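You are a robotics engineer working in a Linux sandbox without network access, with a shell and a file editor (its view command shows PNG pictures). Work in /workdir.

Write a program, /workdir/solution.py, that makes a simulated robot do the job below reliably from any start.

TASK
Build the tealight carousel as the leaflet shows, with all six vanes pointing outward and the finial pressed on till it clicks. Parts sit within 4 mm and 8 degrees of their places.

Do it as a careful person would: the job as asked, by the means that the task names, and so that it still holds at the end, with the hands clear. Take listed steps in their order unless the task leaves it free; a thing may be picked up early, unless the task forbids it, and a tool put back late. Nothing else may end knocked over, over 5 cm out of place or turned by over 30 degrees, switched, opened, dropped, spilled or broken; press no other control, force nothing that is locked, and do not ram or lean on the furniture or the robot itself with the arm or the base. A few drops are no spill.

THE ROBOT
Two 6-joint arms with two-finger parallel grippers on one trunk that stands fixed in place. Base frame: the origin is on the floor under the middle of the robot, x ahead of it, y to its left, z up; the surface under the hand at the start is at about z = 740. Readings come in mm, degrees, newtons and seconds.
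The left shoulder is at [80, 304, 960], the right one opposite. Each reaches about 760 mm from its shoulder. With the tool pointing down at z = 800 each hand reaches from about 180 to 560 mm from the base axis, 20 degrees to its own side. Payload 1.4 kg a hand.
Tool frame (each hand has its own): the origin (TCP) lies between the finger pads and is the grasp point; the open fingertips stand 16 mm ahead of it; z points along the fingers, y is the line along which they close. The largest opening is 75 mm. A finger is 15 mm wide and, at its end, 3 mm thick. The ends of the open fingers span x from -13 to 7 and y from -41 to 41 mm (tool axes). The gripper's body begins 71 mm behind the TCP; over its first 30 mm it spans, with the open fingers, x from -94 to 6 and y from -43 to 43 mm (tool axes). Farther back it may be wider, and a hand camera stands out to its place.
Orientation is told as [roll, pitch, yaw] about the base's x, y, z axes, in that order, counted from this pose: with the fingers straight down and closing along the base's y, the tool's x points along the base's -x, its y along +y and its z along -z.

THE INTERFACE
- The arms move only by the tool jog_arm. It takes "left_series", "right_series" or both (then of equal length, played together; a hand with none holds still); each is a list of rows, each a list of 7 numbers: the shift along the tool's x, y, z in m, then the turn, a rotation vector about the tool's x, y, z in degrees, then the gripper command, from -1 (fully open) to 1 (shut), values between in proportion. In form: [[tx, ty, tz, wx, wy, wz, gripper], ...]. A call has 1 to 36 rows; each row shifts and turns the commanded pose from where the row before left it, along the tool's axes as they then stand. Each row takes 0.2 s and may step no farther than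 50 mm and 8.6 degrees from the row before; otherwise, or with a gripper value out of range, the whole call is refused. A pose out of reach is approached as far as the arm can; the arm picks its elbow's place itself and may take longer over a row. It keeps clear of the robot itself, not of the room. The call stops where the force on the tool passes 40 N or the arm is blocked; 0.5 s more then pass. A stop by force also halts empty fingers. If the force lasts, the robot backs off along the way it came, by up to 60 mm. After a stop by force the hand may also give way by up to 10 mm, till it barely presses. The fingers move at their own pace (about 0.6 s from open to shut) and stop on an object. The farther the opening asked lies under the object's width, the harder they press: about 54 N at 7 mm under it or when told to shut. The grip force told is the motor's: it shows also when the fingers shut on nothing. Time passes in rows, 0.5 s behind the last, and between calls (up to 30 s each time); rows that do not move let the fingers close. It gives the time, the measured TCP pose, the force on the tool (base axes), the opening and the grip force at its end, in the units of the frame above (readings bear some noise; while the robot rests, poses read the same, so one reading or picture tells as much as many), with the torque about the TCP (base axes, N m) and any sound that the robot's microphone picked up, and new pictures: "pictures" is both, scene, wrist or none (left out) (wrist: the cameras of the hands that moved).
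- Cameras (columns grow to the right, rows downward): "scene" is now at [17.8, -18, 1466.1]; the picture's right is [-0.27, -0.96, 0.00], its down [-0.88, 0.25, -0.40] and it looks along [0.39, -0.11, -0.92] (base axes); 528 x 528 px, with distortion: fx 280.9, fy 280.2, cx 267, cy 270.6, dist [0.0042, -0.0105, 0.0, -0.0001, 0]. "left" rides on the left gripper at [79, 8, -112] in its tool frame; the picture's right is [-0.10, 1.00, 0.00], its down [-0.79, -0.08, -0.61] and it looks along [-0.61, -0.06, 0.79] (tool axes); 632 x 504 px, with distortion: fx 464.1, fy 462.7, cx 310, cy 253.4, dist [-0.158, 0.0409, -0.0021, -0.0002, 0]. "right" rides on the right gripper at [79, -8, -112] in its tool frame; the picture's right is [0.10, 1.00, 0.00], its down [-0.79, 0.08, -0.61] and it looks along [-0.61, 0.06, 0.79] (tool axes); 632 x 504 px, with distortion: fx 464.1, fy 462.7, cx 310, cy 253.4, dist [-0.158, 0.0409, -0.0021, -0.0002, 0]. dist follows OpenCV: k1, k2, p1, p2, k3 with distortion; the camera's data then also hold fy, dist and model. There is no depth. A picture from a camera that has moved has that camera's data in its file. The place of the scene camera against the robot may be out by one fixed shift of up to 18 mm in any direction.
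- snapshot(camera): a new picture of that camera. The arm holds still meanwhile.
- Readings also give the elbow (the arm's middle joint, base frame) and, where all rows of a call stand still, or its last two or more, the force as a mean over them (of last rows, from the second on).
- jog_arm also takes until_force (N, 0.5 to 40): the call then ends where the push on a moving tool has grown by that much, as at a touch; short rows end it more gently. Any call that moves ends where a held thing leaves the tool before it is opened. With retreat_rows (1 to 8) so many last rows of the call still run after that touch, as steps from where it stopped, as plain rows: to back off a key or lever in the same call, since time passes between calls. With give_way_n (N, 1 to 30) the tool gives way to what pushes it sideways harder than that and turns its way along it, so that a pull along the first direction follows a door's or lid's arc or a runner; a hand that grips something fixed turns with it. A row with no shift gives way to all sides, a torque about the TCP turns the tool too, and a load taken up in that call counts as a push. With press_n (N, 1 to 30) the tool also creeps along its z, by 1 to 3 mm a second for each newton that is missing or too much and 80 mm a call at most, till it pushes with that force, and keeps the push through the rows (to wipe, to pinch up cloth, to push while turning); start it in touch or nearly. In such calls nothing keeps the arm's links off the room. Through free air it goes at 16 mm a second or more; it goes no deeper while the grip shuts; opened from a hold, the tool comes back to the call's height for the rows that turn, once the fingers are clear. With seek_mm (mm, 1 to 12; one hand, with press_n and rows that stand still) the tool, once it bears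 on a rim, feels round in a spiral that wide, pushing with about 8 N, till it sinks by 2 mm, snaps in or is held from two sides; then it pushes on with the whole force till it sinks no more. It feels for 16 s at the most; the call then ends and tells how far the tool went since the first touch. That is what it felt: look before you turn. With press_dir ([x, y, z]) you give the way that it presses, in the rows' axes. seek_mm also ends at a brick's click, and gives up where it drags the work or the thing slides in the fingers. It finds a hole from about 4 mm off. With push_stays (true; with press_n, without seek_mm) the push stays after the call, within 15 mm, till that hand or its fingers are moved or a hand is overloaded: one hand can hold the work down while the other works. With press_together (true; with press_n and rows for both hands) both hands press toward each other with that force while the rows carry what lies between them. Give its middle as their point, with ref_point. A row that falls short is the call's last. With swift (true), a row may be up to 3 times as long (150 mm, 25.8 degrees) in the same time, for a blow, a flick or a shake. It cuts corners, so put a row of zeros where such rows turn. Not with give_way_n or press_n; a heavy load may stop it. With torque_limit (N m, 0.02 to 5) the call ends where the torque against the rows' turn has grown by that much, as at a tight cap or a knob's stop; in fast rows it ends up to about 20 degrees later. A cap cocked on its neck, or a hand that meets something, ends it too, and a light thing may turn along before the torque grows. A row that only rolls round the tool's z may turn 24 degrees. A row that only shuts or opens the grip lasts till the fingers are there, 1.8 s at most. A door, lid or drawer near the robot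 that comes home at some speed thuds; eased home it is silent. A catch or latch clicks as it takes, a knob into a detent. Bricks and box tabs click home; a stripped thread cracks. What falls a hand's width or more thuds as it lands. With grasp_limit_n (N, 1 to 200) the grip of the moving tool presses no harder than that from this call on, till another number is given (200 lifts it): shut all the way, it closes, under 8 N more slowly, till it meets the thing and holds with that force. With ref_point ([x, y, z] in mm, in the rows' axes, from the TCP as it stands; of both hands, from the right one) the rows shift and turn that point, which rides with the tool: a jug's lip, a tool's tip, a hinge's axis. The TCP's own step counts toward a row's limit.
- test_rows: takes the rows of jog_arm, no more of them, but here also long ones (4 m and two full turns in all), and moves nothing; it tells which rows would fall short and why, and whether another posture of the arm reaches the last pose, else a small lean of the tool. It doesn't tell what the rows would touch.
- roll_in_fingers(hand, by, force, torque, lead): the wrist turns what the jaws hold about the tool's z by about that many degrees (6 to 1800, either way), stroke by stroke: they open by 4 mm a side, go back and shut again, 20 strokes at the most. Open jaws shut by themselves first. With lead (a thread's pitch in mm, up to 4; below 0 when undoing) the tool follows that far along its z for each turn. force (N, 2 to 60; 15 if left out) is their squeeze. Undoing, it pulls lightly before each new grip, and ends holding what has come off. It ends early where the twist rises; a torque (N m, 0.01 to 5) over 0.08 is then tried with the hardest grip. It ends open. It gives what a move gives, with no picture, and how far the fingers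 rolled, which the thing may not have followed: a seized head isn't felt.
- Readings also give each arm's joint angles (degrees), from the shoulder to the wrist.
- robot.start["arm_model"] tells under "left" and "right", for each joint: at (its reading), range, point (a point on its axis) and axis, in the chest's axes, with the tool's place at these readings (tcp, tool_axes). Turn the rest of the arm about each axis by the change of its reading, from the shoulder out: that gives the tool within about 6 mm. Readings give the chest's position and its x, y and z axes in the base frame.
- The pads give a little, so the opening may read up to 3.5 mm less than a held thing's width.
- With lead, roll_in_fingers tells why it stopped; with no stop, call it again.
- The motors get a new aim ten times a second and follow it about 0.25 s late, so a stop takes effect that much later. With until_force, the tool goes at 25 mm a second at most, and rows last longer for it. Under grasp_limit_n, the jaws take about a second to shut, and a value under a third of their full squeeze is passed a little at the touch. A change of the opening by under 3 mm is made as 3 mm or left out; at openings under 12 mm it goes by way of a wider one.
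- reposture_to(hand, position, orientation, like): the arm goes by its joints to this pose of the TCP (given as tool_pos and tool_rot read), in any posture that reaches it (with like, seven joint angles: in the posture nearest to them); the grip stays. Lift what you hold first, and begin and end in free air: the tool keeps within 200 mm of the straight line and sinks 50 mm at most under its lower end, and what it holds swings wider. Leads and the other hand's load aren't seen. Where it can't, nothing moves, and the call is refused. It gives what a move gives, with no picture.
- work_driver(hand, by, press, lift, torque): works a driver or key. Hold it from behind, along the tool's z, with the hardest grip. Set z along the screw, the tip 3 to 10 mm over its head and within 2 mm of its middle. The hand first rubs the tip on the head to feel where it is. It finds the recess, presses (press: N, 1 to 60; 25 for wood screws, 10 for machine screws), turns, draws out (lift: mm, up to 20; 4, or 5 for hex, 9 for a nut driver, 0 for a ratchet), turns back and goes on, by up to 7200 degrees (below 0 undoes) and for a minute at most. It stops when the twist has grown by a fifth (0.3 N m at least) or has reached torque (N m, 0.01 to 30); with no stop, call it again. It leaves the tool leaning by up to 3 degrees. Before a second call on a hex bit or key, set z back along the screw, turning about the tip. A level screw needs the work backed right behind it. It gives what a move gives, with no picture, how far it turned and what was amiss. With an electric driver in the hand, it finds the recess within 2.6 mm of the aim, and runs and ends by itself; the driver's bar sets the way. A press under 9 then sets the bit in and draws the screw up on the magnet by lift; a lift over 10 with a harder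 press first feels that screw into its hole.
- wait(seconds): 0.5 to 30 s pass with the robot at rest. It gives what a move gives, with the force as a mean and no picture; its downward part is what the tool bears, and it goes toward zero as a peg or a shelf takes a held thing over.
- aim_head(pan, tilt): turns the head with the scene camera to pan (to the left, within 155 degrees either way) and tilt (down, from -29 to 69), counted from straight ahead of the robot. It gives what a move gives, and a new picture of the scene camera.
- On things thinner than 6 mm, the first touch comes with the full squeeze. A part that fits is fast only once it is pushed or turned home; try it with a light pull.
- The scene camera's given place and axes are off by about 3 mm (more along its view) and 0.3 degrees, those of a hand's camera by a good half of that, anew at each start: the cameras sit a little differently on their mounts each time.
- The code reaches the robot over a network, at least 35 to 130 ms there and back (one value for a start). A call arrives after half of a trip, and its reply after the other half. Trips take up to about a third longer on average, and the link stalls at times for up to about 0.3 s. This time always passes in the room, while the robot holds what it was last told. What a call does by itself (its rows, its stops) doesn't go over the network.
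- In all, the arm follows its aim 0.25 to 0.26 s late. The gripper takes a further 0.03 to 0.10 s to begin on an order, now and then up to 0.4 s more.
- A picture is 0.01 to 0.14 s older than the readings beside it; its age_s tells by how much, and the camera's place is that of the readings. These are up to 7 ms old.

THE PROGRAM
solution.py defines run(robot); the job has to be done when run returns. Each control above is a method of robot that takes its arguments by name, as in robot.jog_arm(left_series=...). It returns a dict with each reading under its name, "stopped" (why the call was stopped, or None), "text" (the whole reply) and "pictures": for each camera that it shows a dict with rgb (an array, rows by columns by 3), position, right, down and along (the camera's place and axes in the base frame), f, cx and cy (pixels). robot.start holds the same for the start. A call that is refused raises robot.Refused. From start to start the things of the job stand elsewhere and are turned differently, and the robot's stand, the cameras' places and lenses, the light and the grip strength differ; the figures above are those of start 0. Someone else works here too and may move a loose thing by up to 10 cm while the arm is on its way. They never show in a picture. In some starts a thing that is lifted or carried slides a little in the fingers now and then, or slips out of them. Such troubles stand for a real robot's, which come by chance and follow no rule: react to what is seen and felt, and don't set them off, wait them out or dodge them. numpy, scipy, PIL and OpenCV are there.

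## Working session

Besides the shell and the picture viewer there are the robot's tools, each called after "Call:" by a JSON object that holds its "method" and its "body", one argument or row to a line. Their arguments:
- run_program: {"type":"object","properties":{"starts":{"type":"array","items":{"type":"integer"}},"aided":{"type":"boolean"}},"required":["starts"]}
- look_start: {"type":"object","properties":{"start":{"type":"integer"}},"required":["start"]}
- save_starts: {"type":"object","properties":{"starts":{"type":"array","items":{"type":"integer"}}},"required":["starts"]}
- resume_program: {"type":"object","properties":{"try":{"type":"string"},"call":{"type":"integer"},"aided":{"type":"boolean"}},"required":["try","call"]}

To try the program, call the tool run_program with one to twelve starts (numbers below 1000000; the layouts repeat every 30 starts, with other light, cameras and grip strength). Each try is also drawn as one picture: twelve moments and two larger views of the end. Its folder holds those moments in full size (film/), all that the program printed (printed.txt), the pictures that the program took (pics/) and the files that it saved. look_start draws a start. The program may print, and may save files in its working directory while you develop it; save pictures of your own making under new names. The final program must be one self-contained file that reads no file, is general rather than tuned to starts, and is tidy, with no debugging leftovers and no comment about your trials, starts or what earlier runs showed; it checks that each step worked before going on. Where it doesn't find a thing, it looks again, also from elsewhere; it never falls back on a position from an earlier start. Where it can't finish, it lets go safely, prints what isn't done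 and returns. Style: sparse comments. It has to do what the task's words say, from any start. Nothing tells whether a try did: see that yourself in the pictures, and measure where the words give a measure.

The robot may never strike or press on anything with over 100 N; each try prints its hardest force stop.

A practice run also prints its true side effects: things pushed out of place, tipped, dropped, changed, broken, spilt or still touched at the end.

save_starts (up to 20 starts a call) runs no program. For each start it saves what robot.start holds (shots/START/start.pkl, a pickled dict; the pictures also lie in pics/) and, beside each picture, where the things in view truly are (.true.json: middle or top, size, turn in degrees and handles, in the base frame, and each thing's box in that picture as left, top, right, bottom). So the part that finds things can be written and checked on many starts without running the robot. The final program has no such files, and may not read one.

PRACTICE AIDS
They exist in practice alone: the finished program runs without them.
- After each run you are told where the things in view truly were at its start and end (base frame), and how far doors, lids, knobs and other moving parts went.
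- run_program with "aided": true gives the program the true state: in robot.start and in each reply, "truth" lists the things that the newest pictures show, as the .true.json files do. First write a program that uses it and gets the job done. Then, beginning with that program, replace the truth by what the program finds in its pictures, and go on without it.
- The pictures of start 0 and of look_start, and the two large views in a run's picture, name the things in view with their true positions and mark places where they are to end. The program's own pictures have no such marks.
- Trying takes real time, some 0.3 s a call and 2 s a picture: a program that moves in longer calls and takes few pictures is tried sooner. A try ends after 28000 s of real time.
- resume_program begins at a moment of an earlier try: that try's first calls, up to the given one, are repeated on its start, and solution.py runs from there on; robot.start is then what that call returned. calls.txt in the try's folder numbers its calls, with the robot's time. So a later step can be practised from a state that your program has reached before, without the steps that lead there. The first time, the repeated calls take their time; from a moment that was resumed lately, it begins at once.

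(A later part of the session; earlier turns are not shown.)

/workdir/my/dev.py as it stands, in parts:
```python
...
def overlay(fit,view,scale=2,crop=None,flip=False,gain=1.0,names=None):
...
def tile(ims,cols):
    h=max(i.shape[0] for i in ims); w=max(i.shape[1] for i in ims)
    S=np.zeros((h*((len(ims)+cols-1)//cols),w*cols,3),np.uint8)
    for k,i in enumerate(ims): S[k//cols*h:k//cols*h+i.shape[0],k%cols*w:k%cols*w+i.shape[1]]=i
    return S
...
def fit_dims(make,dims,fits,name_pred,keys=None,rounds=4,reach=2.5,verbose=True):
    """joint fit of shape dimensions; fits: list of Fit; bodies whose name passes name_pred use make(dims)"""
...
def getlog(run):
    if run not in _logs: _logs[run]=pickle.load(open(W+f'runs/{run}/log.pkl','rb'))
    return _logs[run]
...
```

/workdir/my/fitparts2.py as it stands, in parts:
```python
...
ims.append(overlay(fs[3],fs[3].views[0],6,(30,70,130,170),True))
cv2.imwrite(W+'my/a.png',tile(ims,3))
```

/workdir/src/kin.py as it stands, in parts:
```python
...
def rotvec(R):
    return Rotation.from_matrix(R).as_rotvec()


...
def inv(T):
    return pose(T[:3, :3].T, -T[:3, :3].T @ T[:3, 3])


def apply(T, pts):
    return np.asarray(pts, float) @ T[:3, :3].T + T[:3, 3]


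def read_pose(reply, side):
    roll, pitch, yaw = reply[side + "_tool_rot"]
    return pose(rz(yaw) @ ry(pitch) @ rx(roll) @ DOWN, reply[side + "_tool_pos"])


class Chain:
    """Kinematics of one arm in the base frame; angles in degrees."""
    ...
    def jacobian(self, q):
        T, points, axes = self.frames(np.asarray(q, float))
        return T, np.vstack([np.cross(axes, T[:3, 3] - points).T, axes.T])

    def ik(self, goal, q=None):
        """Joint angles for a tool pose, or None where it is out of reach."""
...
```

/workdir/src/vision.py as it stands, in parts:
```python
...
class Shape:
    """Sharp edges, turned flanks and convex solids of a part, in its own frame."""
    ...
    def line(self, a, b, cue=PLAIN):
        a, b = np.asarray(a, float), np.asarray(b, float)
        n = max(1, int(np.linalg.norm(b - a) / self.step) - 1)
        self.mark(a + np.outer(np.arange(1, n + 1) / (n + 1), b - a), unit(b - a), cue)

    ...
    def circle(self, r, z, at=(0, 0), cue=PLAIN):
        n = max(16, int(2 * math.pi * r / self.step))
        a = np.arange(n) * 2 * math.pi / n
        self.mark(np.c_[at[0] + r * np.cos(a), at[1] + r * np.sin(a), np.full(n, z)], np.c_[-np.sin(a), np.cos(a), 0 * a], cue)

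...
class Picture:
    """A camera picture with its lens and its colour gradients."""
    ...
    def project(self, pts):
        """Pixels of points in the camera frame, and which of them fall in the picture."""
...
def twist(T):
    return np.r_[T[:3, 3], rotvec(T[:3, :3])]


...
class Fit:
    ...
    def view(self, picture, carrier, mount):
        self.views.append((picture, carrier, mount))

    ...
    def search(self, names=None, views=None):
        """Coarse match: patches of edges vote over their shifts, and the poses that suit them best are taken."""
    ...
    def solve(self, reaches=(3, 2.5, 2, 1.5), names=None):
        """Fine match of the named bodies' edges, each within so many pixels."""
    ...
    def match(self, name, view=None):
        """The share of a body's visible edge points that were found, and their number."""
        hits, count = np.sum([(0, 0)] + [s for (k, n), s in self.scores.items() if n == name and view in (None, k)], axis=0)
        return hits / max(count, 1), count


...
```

```bash
cd /workdir && cat runs/005_start2/printed.txt | head; python3 - <<'E'
exec(open('my/dev.py').read())
st=pickle.load(open('shots/2/start.pkl','rb'))
def series(L,side,get):
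    c=Chain(st,side); out=[]
    for e in L:
        s,C,r=get(e)
        if s!=side: continue
        q=np.array(r[side+'_joint angles'])[c.JOINTS]; qm=c.ik(read_pose(r,side),q); qc=c.ik(C,q)
        if qm is None or qc is None: continue
        T,J=c.jacobian(qm); J=J.copy(); J[:3]/=1000
        tau=J.T@np.r_[r[side+'_wrist_force'],r[side+'_ft_torque']]
        out.append((e[0],qc-qm,tau,r))
    return out
o=series(getlog('005_start2'),'right',lambda e:(e[1],e[2],e[3]))
for n,d,t,r in o[::2]: print(f'{n:10s}',d,t)
o=series(getlog('006_start2'),'right',lambda e:('right',e[2],e[3]))
X=np.array([a[1] for a in o]);Y=np.array([a[2] for a in o])
for j in range(6):
    A=np.c_[Y[:,j],np.ones(len(Y))]; k,*_=np.linalg.lstsq(A,X[:,j],rcond=None)
    print(j,k,'resid',np.std(A@k-X[:,j]).round(3),'std',X[:,j].std().round(2))
E
```

```text
opening 12.5 55.0
opening 74.9 0.1
opening 30.4 0.0
opening 0.0 39.0
opening 74.9 0.0
opening 14.0 55.2
           [ 0.    0.44 -0.83 -1.28  0.19 -1.01] [-0.2   0.66  2.    1.4   0.04  0.05]
posts      [-0.14  0.7  -1.02 -1.02  0.61 -0.68] [-0.14  0.24  1.26  0.8   0.04  0.03]
tt         [-0.34 -0.6   0.63 -0.72  0.66 -0.77] [ 0.37 -0.75 -1.75 -0.97 -0.18  0.11]
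           [-0.1  -0.59  0.49  1.32 -0.57 -0.88] [ 0.24 -0.21 -1.06 -0.82 -0.12  0.12]
vane pre   [-0.8  -1.04 -1.07  1.26 -0.49 -1.24] [ 0.04  0.52  0.53  0.05 -0.03  0.09]
vane at    [-0.28 -1.7   0.04  0.9  -0.35 -0.78] [ 0.01  0.21 -0.35 -0.41 -0.03  0.04]
vane held  [-0.18 -1.24  0.06  0.58 -0.82 -0.52] [-0.09 -0.3  -0.92 -0.54  0.07 -0.  ]
vane up    [-0.28  0.45 -0.33  0.93 -0.34  0.01] [ 0.07  0.29  0.78  0.39 -0.01  0.04]
vane own   [ 0.2   1.1  -1.04  0.97  0.98  1.3 ] [-0.35  1.06  2.39  1.81  0.09 -0.31]
           [ 0.12 -1.09  0.74 -1.14 -0.68 -1.11] [ 0.04 -0.24 -1.53 -1.25  0.03  0.19]
           [ 1.25  3.42  1.04 -6.46  1.12  1.94] [-0.38 -0.49 -0.16  0.17  0.3  -0.13]
           [ 0.55 -0.63  1.23 -0.57  0.74  1.4 ] [-0.15  0.81  0.8  -0.02  0.04 -0.08]
grip own   [ 0.24 -1.58  3.29 -3.18 -0.39  0.81] [-0.18  0.41 -0.11 -0.35  0.09 -0.06]
grip30     [ 0.29 -1.54  3.35 -3.25 -0.28  0.86] [-0.12 -0.14 -0.77 -0.68  0.06  0.02]
grip0      [ 0.31 -1.52  3.33 -3.22 -0.21  0.79] [-0.11 -0.38 -1.22 -1.02  0.13  0.04]
post pre   [ 0.38 -0.75  2.12 -3.16 -0.78 -0.68] [-0.17 -0.45 -1.96 -1.37  0.09  0.03]
post at    [ 0.27  2.12 -0.56 -1.53 -0.45  0.69] [-0.3   0.92  2.54  1.83  0.14 -0.07]
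           [ 0.15  2.1   1.03 -1.54 -0.42  0.54] [-0.24 -0.63  0.08  0.37  0.14 -0.06]
post up    [ 0.3  -1.42  0.53 -0.93 -0.24  0.76] [-0.11  1.01  0.61  0.02  0.07 -0.1 ]
post own   [ 0.06 -0.99  0.88 -0.91  0.67  1.25] [ 0.2   1.23  1.51  0.77 -0.1  -0.06]
           [ 0.26 -1.77  4.09 -4.03  0.45  0.62] [ 0.2  -0.51 -1.68 -1.13 -0.1   0.04]
post over  [ 0.18  1.58  1.89 -2.88  0.17  0.44] [ 0.35 -0.19  0.64  0.68 -0.12  0.01]
0 [-0.52  0.28] resid 0.173 std 0.23
1 [ 1.31 -0.16] resid 0.377 std 0.72
2 [-0.46 -0.29] resid 0.32 std 0.62
3 [0.51 0.03] resid 0.368 std 0.56
4 [1.94 0.44] resid 0.327 std 0.38
5 [-4.8   0.25] resid 0.211 std 0.48
```

```bash
cd /workdir && python3 - <<'E'
exec(open('my/dev.py').read())
st=pickle.load(open('shots/2/start.pkl','rb'))
c=Chain(st,'right')
for k,e in enumerate(getlog('005_start2')):
    if e[1]!='right': continue
    r=e[-1]; q=np.array(r['right_joint angles'])[c.JOINTS]; qc=c.ik(e[2],q)
    extra=[l for l in r['text'].split('\n') if not l.startswith(('left_','right_','chest','time'))]
    if k>18: print(k,f'{e[0]:10s}',r['time'],q,qc-q,e[2][:3,3]-r['right_tool_pos'],extra)
E
sed -n 28,40p runs/005_start2/calls.txt | cut -c1-200
```

```text
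22            39.9 [ 32.8  15.3  92.9  54.6 100.9  32. ] [ 0.12 -1.05  0.77 -1.13 -0.7  -1.08] [-0.2   2.32  3.72] ["right joints allow a turn about the tool's z of: [90.0, -150.0]"]
23            42.1 [ -0.4  -6.7 128.6  37.7  89.8   0.1] [ 0.01 -1.17  1.02 -1.14 -0.43 -0.88] [0.04 0.55 0.87] ["right joints allow a turn about the tool's z of: [120.0, -120.0]"]
24            43.5 [  1.7   5.  150.6   7.1  90.4   1.2] [ 1.22  3.4   1.12 -6.42  1.1   1.95] [  8.16   3.62 -12.14] ["right hand out of reach, approached as far as the arm can: row 4 (row 4: the arm would meet the robot's body; short by 10.0 mm and 0.0 degrees)", "right joints allow a turn about the tool's z of: [120.0, -130.0]"]
25            45.2 [  1.9   5.  150.8   4.5  90.6   1.5] [ 1.02  3.4   0.92 -3.82  0.9   1.65] [ -2.34   2.92 -13.24] ["right joints allow a turn about the tool's z of: [120.0, -130.0]"]
26            47.2 [ 10.9  -8.7 116.4  51.   93.6   9.8] [ 0.59 -0.57  1.18 -0.57  0.81  1.42] [-3.2   0.93 -3.07] ["right joints allow a turn about the tool's z of: [110.0, -140.0]"]
27 grip own   49.3 [40.1 29.8 71.2 59.9 97.  18.8] [ 0.45  0.63  1.9  -1.43  0.41  1.01] [ -2.98   1.22 -13.47] ["right joints allow a turn about the tool's z of: [100.0, -140.0]"]
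28 grip own   50.3 [40.  29.6 71.2 60.1 96.8 18.8] [ 0.23 -1.61  3.45 -3.25 -0.34  0.76] [-2.05  2.91 -2.94] ["right joints allow a turn about the tool's z of: [100.0, -140.0]"]
32            57.4 [39.9 29.6 71.2 60.1 96.7 18.7] [ 0.33 -1.61  3.45 -3.25 -0.24  0.86] [-2.15  2.91 -3.44] ["right joints allow a turn about the tool's z of: [100.0, -70.0]"]
33 grip30     58.1 [39.9 29.6 71.2 60.1 96.7 18.7] [ 0.33 -1.61  3.45 -3.25 -0.24  0.86] [-2.05  3.01 -3.54] ["right joints allow a turn about the tool's z of: [100.0, -70.0]"]
34            59.7 [39.9 29.6 71.2 60.1 96.6 18.7] [ 0.33 -1.61  3.45 -3.25 -0.14  0.86] [-2.05  2.91 -3.54] ["right joints allow a turn about the tool's z of: [100.0, -70.0]"]
35 grip0      60.5 [39.9 29.5 71.2 60.1 96.6 18.7] [ 0.33 -1.51  3.45 -3.25 -0.14  0.86] [-2.05  2.91 -3.54] ["right joints allow a turn about the tool's z of: [100.0, -70.0]"]
37            63.2 [40.  29.5 71.2 60.1 96.7 18.8] [ 0.23 -1.51  3.45 -3.25 -0.24  0.76] [-1.65  2.51 -3.74] ["right joints allow a turn about the tool's z of: [100.0, -50.0]"]
39 post pre   67.9 [ 56.8  16.5 104.   29.6  90.5   0.5] [ 0.35 -0.72  2.11 -3.17 -0.74 -0.6 ] [-2.67  4.15 -2.11] ["right joints allow a turn about the tool's z of: [120.0, -120.0]"]
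40 post pre   68.9 [ 56.5  16.6 104.1  29.   90.5   0.5] [ 0.27  1.66  2.01 -2.57 -0.35  0.33] [ -3.71  -0.08 -19.25] ["right joints allow a turn about the tool's z of: [120.0, -120.0]"]
41 post at    70.9 [56.9 31.4 88.7 29.1 90.6  0.6] [ 0.29  2.13 -0.49 -1.6  -0.38  0.7 ] [ -0.15   7.37 -11.87] ["right joints allow a turn about the tool's z of: [120.0, -120.0]"]
42 post at    71.8 [56.8 31.4 88.7 29.1 90.5  0.6] [ 0.05  2.13  1.05 -1.6  -0.41  0.45] [ -3.49  -0.64 -20.74] ["right joints allow a turn about the tool's z of: [120.0, -120.0]"]
43            73.6 [56.7 31.5 88.7 29.1 90.6  0.6] [ 0.15  2.03  1.05 -1.6  -0.51  0.45] [ -3.79  -0.44 -20.54] ["right joints allow a turn about the tool's z of: [120.0, -120.0]"]
44 post held  74.3 [56.7 31.5 88.7 29.1 90.5  0.6] [ 0.15  2.03  1.05 -1.6  -0.41  0.45] [ -3.79  -0.44 -20.54] ["right joints allow a turn about the tool's z of: [120.0, -120.0]"]
45 post up    76.5 [56.8 29.8 79.  41.4 90.6  0.5] [ 0.26 -1.42  0.57 -0.96 -0.26  0.75] [-2.18  3.69  9.79] ["right joints allow a turn about the tool's z of: [120.0, -120.0]"]
46 post up    77.7 [56.8 29.9 79.  41.4 90.6  0.5] [ 0.21 -0.03  2.12 -2.58 -0.37  0.81] [-2.14  2.8  -8.33] ["right joints allow a turn about the tool's z of: [120.0, -120.0]"]
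47 post own   79.4 [43.1 19.  73.1 57.3 91.7  2.6] [ 0.03 -1.03  0.91 -0.84  0.69  1.21] [ 0.14 -0.63  3.48] ["right joints allow a turn about the tool's z of: [120.0, -120.0]"]
48 post own   80.4 [43.5 19.4 73.1 57.6 91.7  2.6] [ 0.39  1.04  2.46 -2.76  0.12  1.21] [  0.47   5.56 -17.16] ["right joints allow a turn about the tool's z of: [110.0, -120.0]"]
52            89.1 [ 23.7   4.6 103.6  41.9  92.3   3.9] [ 0.25 -1.77  4.02 -3.96  0.49  0.61] [-2.42 -0.12 -7.08] ["right joints allow a turn about the tool's z of: [120.0, -120.0]"]
53 post over  90.4 [24.  19.3 95.9 35.1 91.9  3.3] [ 0.38  1.5   0.5  -3.   -0.38 -0.54] [ 6.3   7.05 -9.55] ["right joints allow a turn about the tool's z of: [120.0, -120.0]"]
54 post over  91.4 [23.9 19.3 95.9 35.1 92.   3.4] [ 0.21  1.5   2.05 -3.    0.18  0.37] [  0.44   1.49 -18.14] ["right joints allow a turn about the tool's z of: [110.0, -120.0]"]
28 49.3 s jog_arm
29 50.3 s jog_arm
30 53.1 s jog_arm
31 54.4 s jog_arm
32 55.8 s jog_arm
33 57.4 s jog_arm
34 58.1 s jog_arm
35 59.7 s jog_arm
36 60.5 s jog_arm
37 61.4 s jog_arm
38 63.2 s jog_arm
39 66.0 s jog_arm
40 67.9 s jog_arm
```

```bash
cd /workdir && python3 - <<'E'
exec(open('my/dev.py').read())
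fs=sorted(glob.glob('runs/003_start0/pics/0*t.png'))[14:]
ims=[cv2.putText(cv2.resize(cv2.imread(f)[::-1,::-1],None,fx=0.95,fy=0.95,interpolation=cv2.INTER_AREA),os.path.basename(f),(5,15),0,0.5,(0,255,255),1) for f in fs]
cv2.imwrite('my/a.png',tile(ims,3)); print(fs)
E
```

```text
['runs/003_start0/pics/036_right.png', 'runs/003_start0/pics/038_right.png', 'runs/003_start0/pics/041_right.png', 'runs/003_start0/pics/043_right.png', 'runs/003_start0/pics/046_left.png', 'runs/003_start0/pics/048_left.png', 'runs/003_start0/pics/051_left.png']
```

View /workdir/my/a.png

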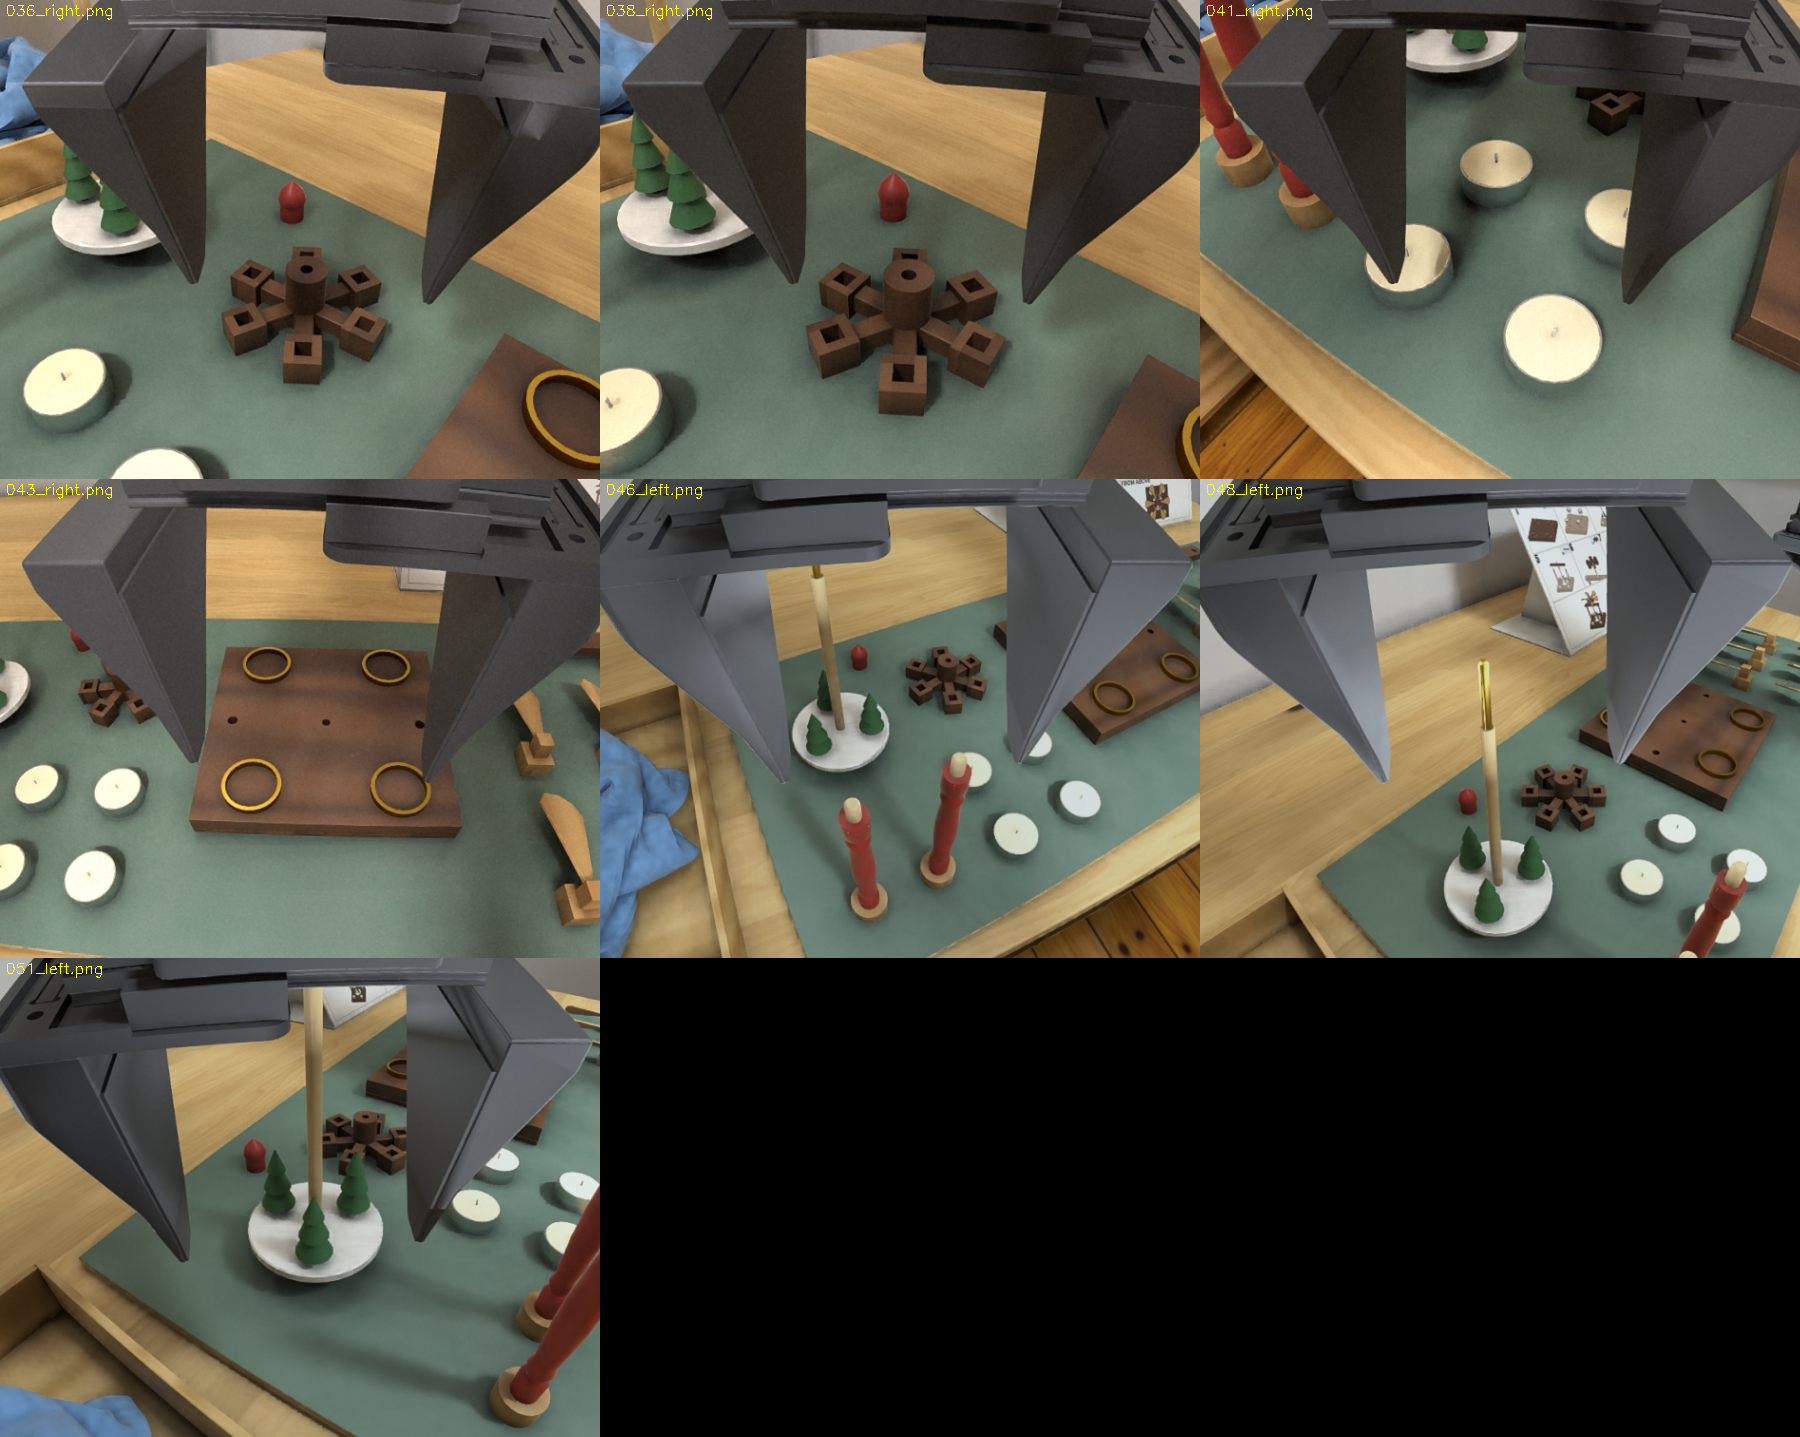

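```bash
cd /workdir && python3 - <<'E'
exec(open('my/dev.py').read())
# mean picture of the fingers over all starts (mount nearly the same?) and rectified pad planes
ims=[]
for s in (2,5,9):
    st=pickle.load(open(f'shots/{s}/start.pkl','rb'))
    pic=Picture(st['pictures']['right']); m=inv(read_pose(st,'right'))@pic.read
    print(m[:3,3],np.degrees(rotvec(m[:3,:3])))
    if s==2:
      for g in (1,-1):
        res=6
        X,Z=np.meshgrid(np.arange(25,-90,-1/res),np.arange(-90,25,1/res))
        P=np.stack([X,0*X+g*37.5,Z],-1); uv,_=pic.project(apply(inv(m),P))
        im=cv2.remap(pic.rgb[:,:,::-1].copy(),uv[...,0].astype(np.float32),uv[...,1].astype(np.float32),cv2.INTER_CUBIC)
        im=(255*(im/255.)**0.6).astype(np.uint8)
        for x in range(-80,25,10):
            for z in range(-80,25,10):
                cv2.circle(im,(int((25-x)*res),int((z+90)*res)),1,(0,255,255) if x and z else (0,0,255),-1)
        ims.append(im)
    im=(255*(pic.rgb[::-1,::-1,::-1]/255.)**0.6).astype(np.uint8)
    ims.append(im)
cv2.imwrite('my/a.png',tile([ims[0],ims[1],ims[2],ims[3],ims[4]],3))
E
```

```text
[  79.67   -8.27 -112.03] [-30.57 -27.72  81.08]
[  79.79   -7.52 -112.11] [-30.65 -27.61  81.14]
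[  79.75   -7.38 -111.71] [-30.6  -27.77  81.09]
```

View /workdir/my/a.png

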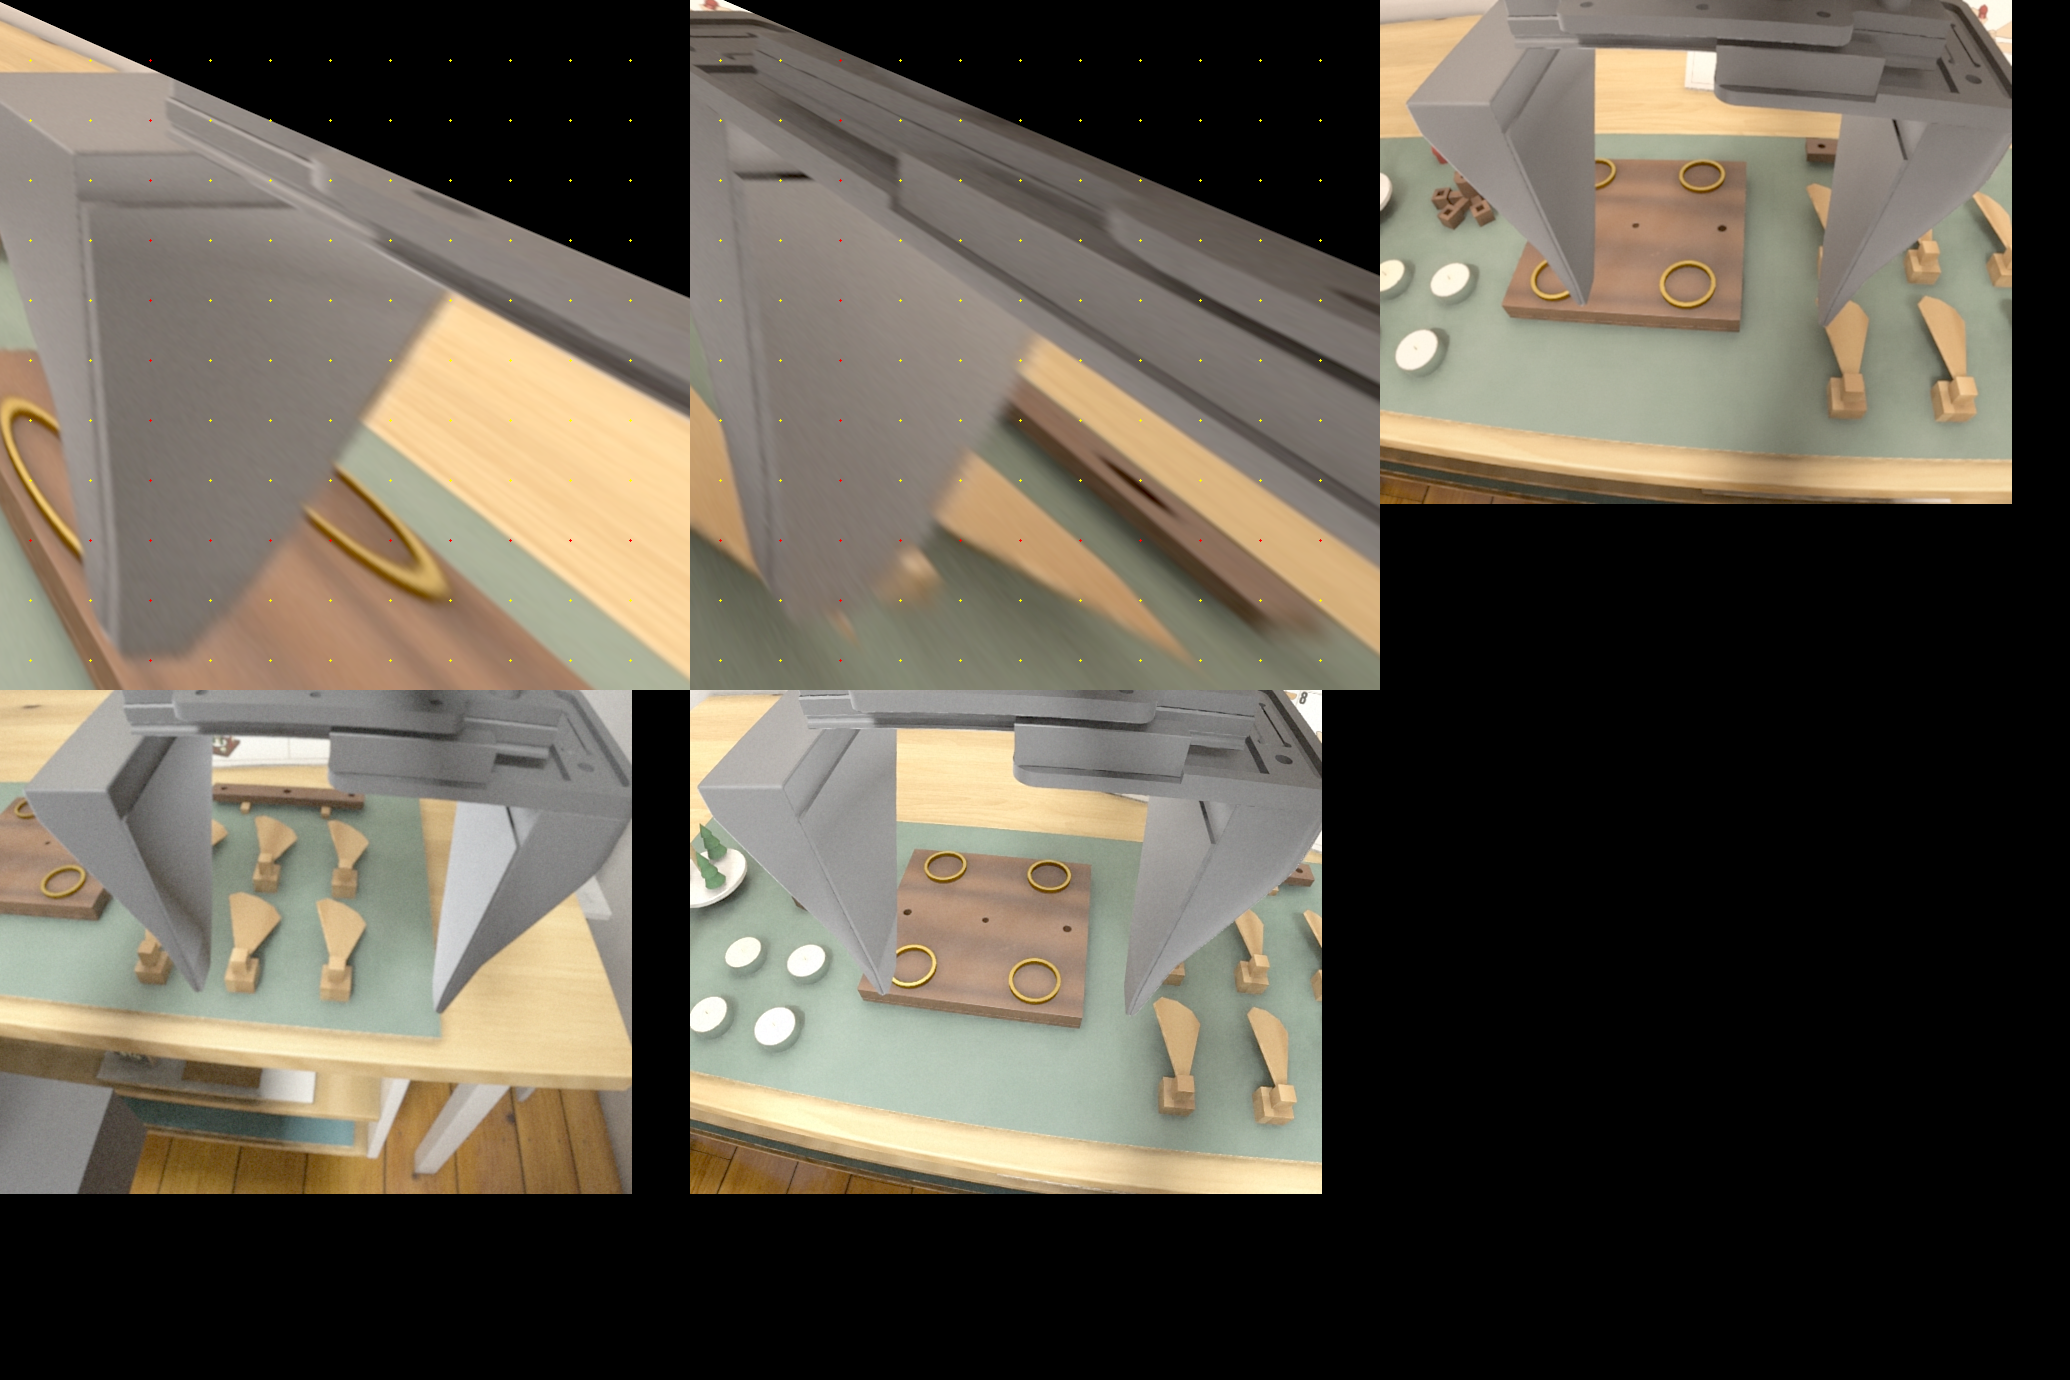

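```bash
cd /workdir && cat > my/fitfinger.py <<'E'
exec(open('/workdir/my/dev.py').read())
def mk(d,o=75):
    s=Shape(1.0)
    for g in (-1,1):
        P=lambda x,y,z:(x,g*(o/2+y),z)
        xb=lambda z:d['xb']+(16-z)*d['sb']/100
        s.line(P(d['xf'],0,d['zt']),P(d['xf']-(d['zt']+34)*d['sf']/100,0,-34))
        s.line(P(d['xf'],0,d['zt']),P(xb(d['zt']),0,d['zt']))
        s.line(P(xb(d['zt']),0,d['zt']),P(xb(d['zt']),d['t0'],d['zt']))
        out=[(d['t0'],d['zt']),(d['t1'],0),(d['t2'],-15),(d['t3'],-30),(d['t4'],-45),(d['t5'],-55)]
        for (t0,z0),(t1,z1) in zip(out,out[1:]): s.line(P(xb(z0),t0,z0),P(xb(z1),t1,z1))
    return s
D=dict(xb=5,sb=7,xf=-6,sf=70,zt=16,t0=3,t1=6,t2=10,t3=16,t4=21,t5=23)
fits=[]
for s in range(0,30):
    st=pickle.load(open(W+f'shots/{s}/start.pkl','rb'))
    for side in ('left','right'):
        pic=Picture(st['pictures'][side]); m=inv(read_pose(st,side))@pic.read
        f=Fit(); f.add('g',np.eye(4),mk(D)); f.add('cam',m,None,(1.7,1.7,1.7,.2,.2,.2)); f.view(pic,'cam',np.eye(4)); f.m=m; fits.append(f)
if __name__=='__main__':
    ims=[]
    for f in fits[4:6]+fits[10:12]:
        pic=f.views[0][0]; res=6
        Y,Z=np.meshgrid(np.arange(-75,75,1/res),np.arange(-75,25,1/res))
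        P=np.stack([5+(16-Z)*.07,Y,Z],-1); uv,_=pic.project(apply(inv(f.m),P))
        im=cv2.remap(pic.rgb[:,:,::-1].copy(),uv[...,0].astype(np.float32),uv[...,1].astype(np.float32),cv2.INTER_CUBIC)
        im=(255*(im/255.)**0.6).astype(np.uint8)
        for y in np.arange(-67.5,70,5):
            for z in range(-70,25,10):
                cv2.circle(im,(int((y+75)*res),int((z+75)*res)),1,(0,255,255) if abs(y)!=37.5 and z else (0,0,255),-1)
        ims.append(im)
    cv2.imwrite(W+'my/a.png',tile(ims,2))
E
python3 my/fitfinger.py
```

```text
(no output)
```

View /workdir/my/a.png

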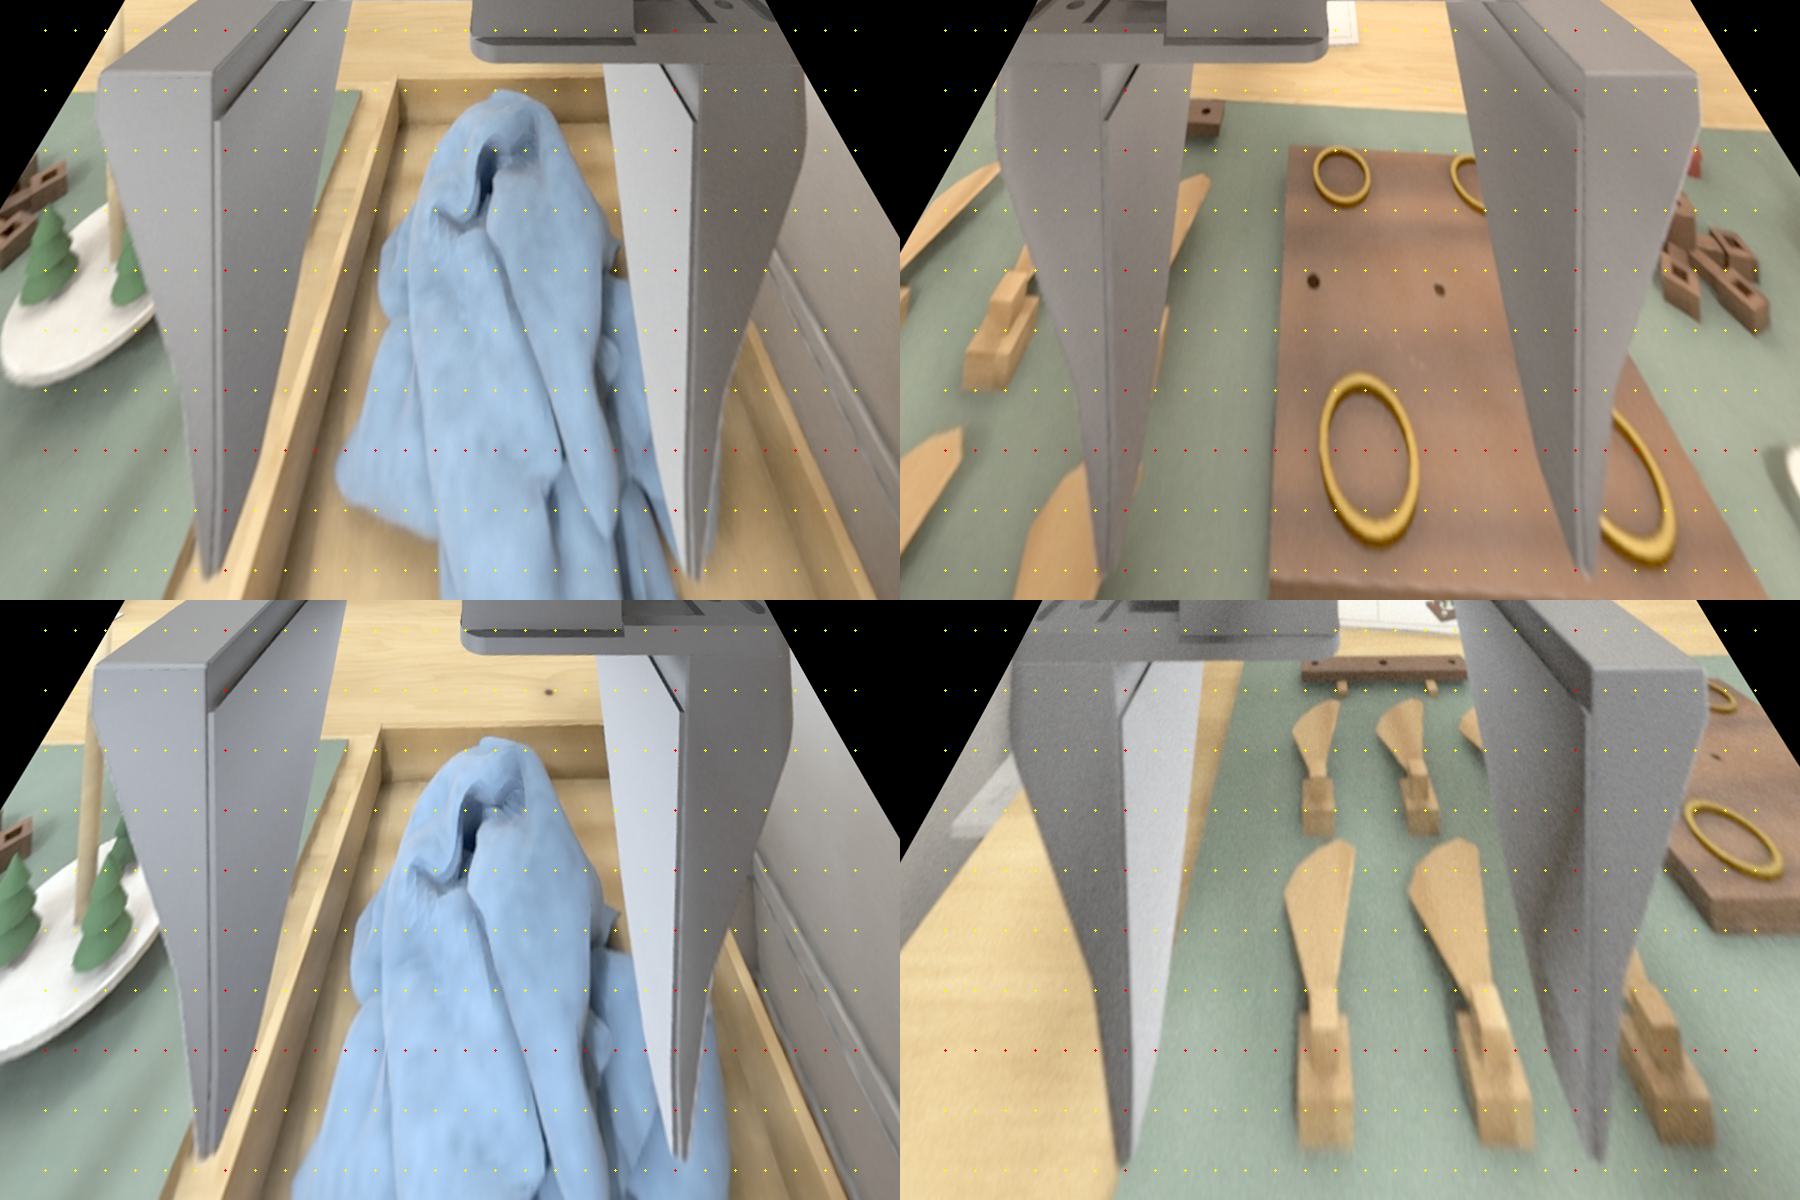

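```bash
cd /workdir && cat > my/fitfinger.py <<'E'
exec(open('/workdir/my/dev.py').read())
def mk(d,side,o=75):
    s=Shape(1.0)
    for g in (-1,1):
        P=lambda x,y,z:(x,g*(o/2+y),z)
        xb=lambda z:d['xb']+(16-z)*d['sb']/100
        s.line(P(d['xf']-2,0,d['zt']-2/d['sf']*100),P(d['xf']-(d['zt']+30)*d['sf']/100,0,-30))
        s.line(P(d['xf'],0,d['zt']),P(xb(d['zt']),0,d['zt']))
        s.line(P(xb(d['zt']),0,d['zt']),P(xb(d['zt']),d['t0'],d['zt']))
        out=[(d['t0'],d['zt']),(d['t1'],-10),(d['t2'],-47),(d['t3'],-60)]
        for (t0,z0),(t1,z1) in zip(out,out[1:]): s.line(P(xb(z0),t0,z0),P(xb(z1),t1,z1))
        if (g>0)==(side=='right'): s.line(P(xb(d['ze']),2,d['ze']),P(xb(d['ze']),17,d['ze']))
        else: s.line(P(d['xc'],-30,d['zc']),P(d['xc'],-15,d['zc']))
    return s
D=dict(xb=6,sb=7,xf=-5,sf=70,zt=16,t0=2.5,t1=6.5,t2=19,t3=19.5,ze=-64,xc=12,zc=-65)
fits={'left':[],'right':[]}
for s in range(0,30):
    st=pickle.load(open(W+f'shots/{s}/start.pkl','rb'))
    for side in ('left','right'):
        pic=Picture(st['pictures'][side]); m=inv(read_pose(st,side))@pic.read
        f=Fit(); f.add('g',np.eye(4),mk(D,side)); f.add('cam',m,None,(1.7,1.7,1.7,.2,.2,.2)); f.view(pic,'cam',np.eye(4)); f.m=m; fits[side].append(f)
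        f.search().solve((4,4,3,3))
for side in fits:
    d=fit_dims(lambda d:mk(d,side),D,fits[side],lambda n:True,rounds=6,reach=4)
    for f in fits[side]: f.search().solve((3,3))
    d=fit_dims(lambda d:mk(d,side),d,fits[side],lambda n:True,rounds=6,reach=2.5)
    E=np.array([np.r_[f.poses['cam'][:3,3]-f.m[:3,3],np.degrees(twist(inv(f.m)@f.poses['cam'])[3:])] for f in fits[side]])
    print(E.mean(0),E.std(0)); print(np.array([f.match('g')[0] for f in fits[side]]))
    print('sd',np.sqrt(np.diag(fits[side][0].cover))*[1,1,1,57,57,57])
cv2.imwrite(W+'my/a.png',tile([overlay(f,f.views[0],1.5,flip=True) for f in fits['left'][2:4]+fits['right'][2:4]],2))
E
time python3 my/fitfinger.py
```

```text
xb=6.34(0.32) sb=5.99(0.32) xf=-7.77(0.33) sf=66.63(0.27) zt=17.93(0.18) t0=2.44(0.05) t1=5.80(0.07) t2=18.69(0.18) t3=17.89(0.19) ze=-62.76(0.10) xc=10.49(1.25) zc=-63.51(0.82)
xb=6.39(0.33) sb=4.95(0.35) xf=-7.93(0.33) sf=66.35(0.31) zt=17.57(0.19) t0=2.33(0.07) t1=5.82(0.07) t2=19.23(0.20) t3=18.26(0.20) ze=-62.76(0.12) xc=10.06(1.25) zc=-64.06(0.81)
[-0.01  0.01  1.35  0.04  0.01  0.19] [1.18 0.97 1.15 0.13 0.06 0.12]
[0.86 0.81 0.86 0.82 0.81 0.84 0.79 0.84 0.85 0.81 0.86 0.85 0.82 0.84 0.83 0.87 0.86 0.86 0.86 0.86 0.85 0.85 0.82 0.84 0.84 0.82 0.71 0.84 0.81 0.81]
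sd [0.38 0.16 0.08 0.09 0.14 0.07]
xb=6.44(0.32) sb=4.76(0.32) xf=-7.71(0.33) sf=66.28(0.28) zt=18.63(0.18) t0=2.76(0.05) t1=6.59(0.06) t2=19.93(0.18) t3=19.96(0.19) ze=-60.64(0.09) xc=7.76(1.23) zc=-59.75(0.82)
xb=6.39(0.32) sb=2.97(0.34) xf=-7.75(0.33) sf=66.76(0.32) zt=18.08(0.19) t0=2.71(0.06) t1=6.93(0.07) t2=21.03(0.19) t3=20.77(0.20) ze=-60.37(0.09) xc=7.67(1.35) zc=-60.47(0.91)
[-0.01  0.16  2.24  0.04  0.06 -0.05] [1.45 1.07 1.99 0.11 0.09 0.14]
[0.86 0.77 0.83 0.78 0.74 0.8  0.86 0.78 0.83 0.83 0.83 0.8  0.83 0.8  0.73 0.79 0.73 0.79 0.82 0.82 0.8  0.82 0.83 0.77 0.85 0.82 0.8  0.76 0.85 0.83]
sd [0.39 0.16 0.09 0.09 0.14 0.07]
real	0m14.804s
user	0m14.445s
sys	0m0.556s
```

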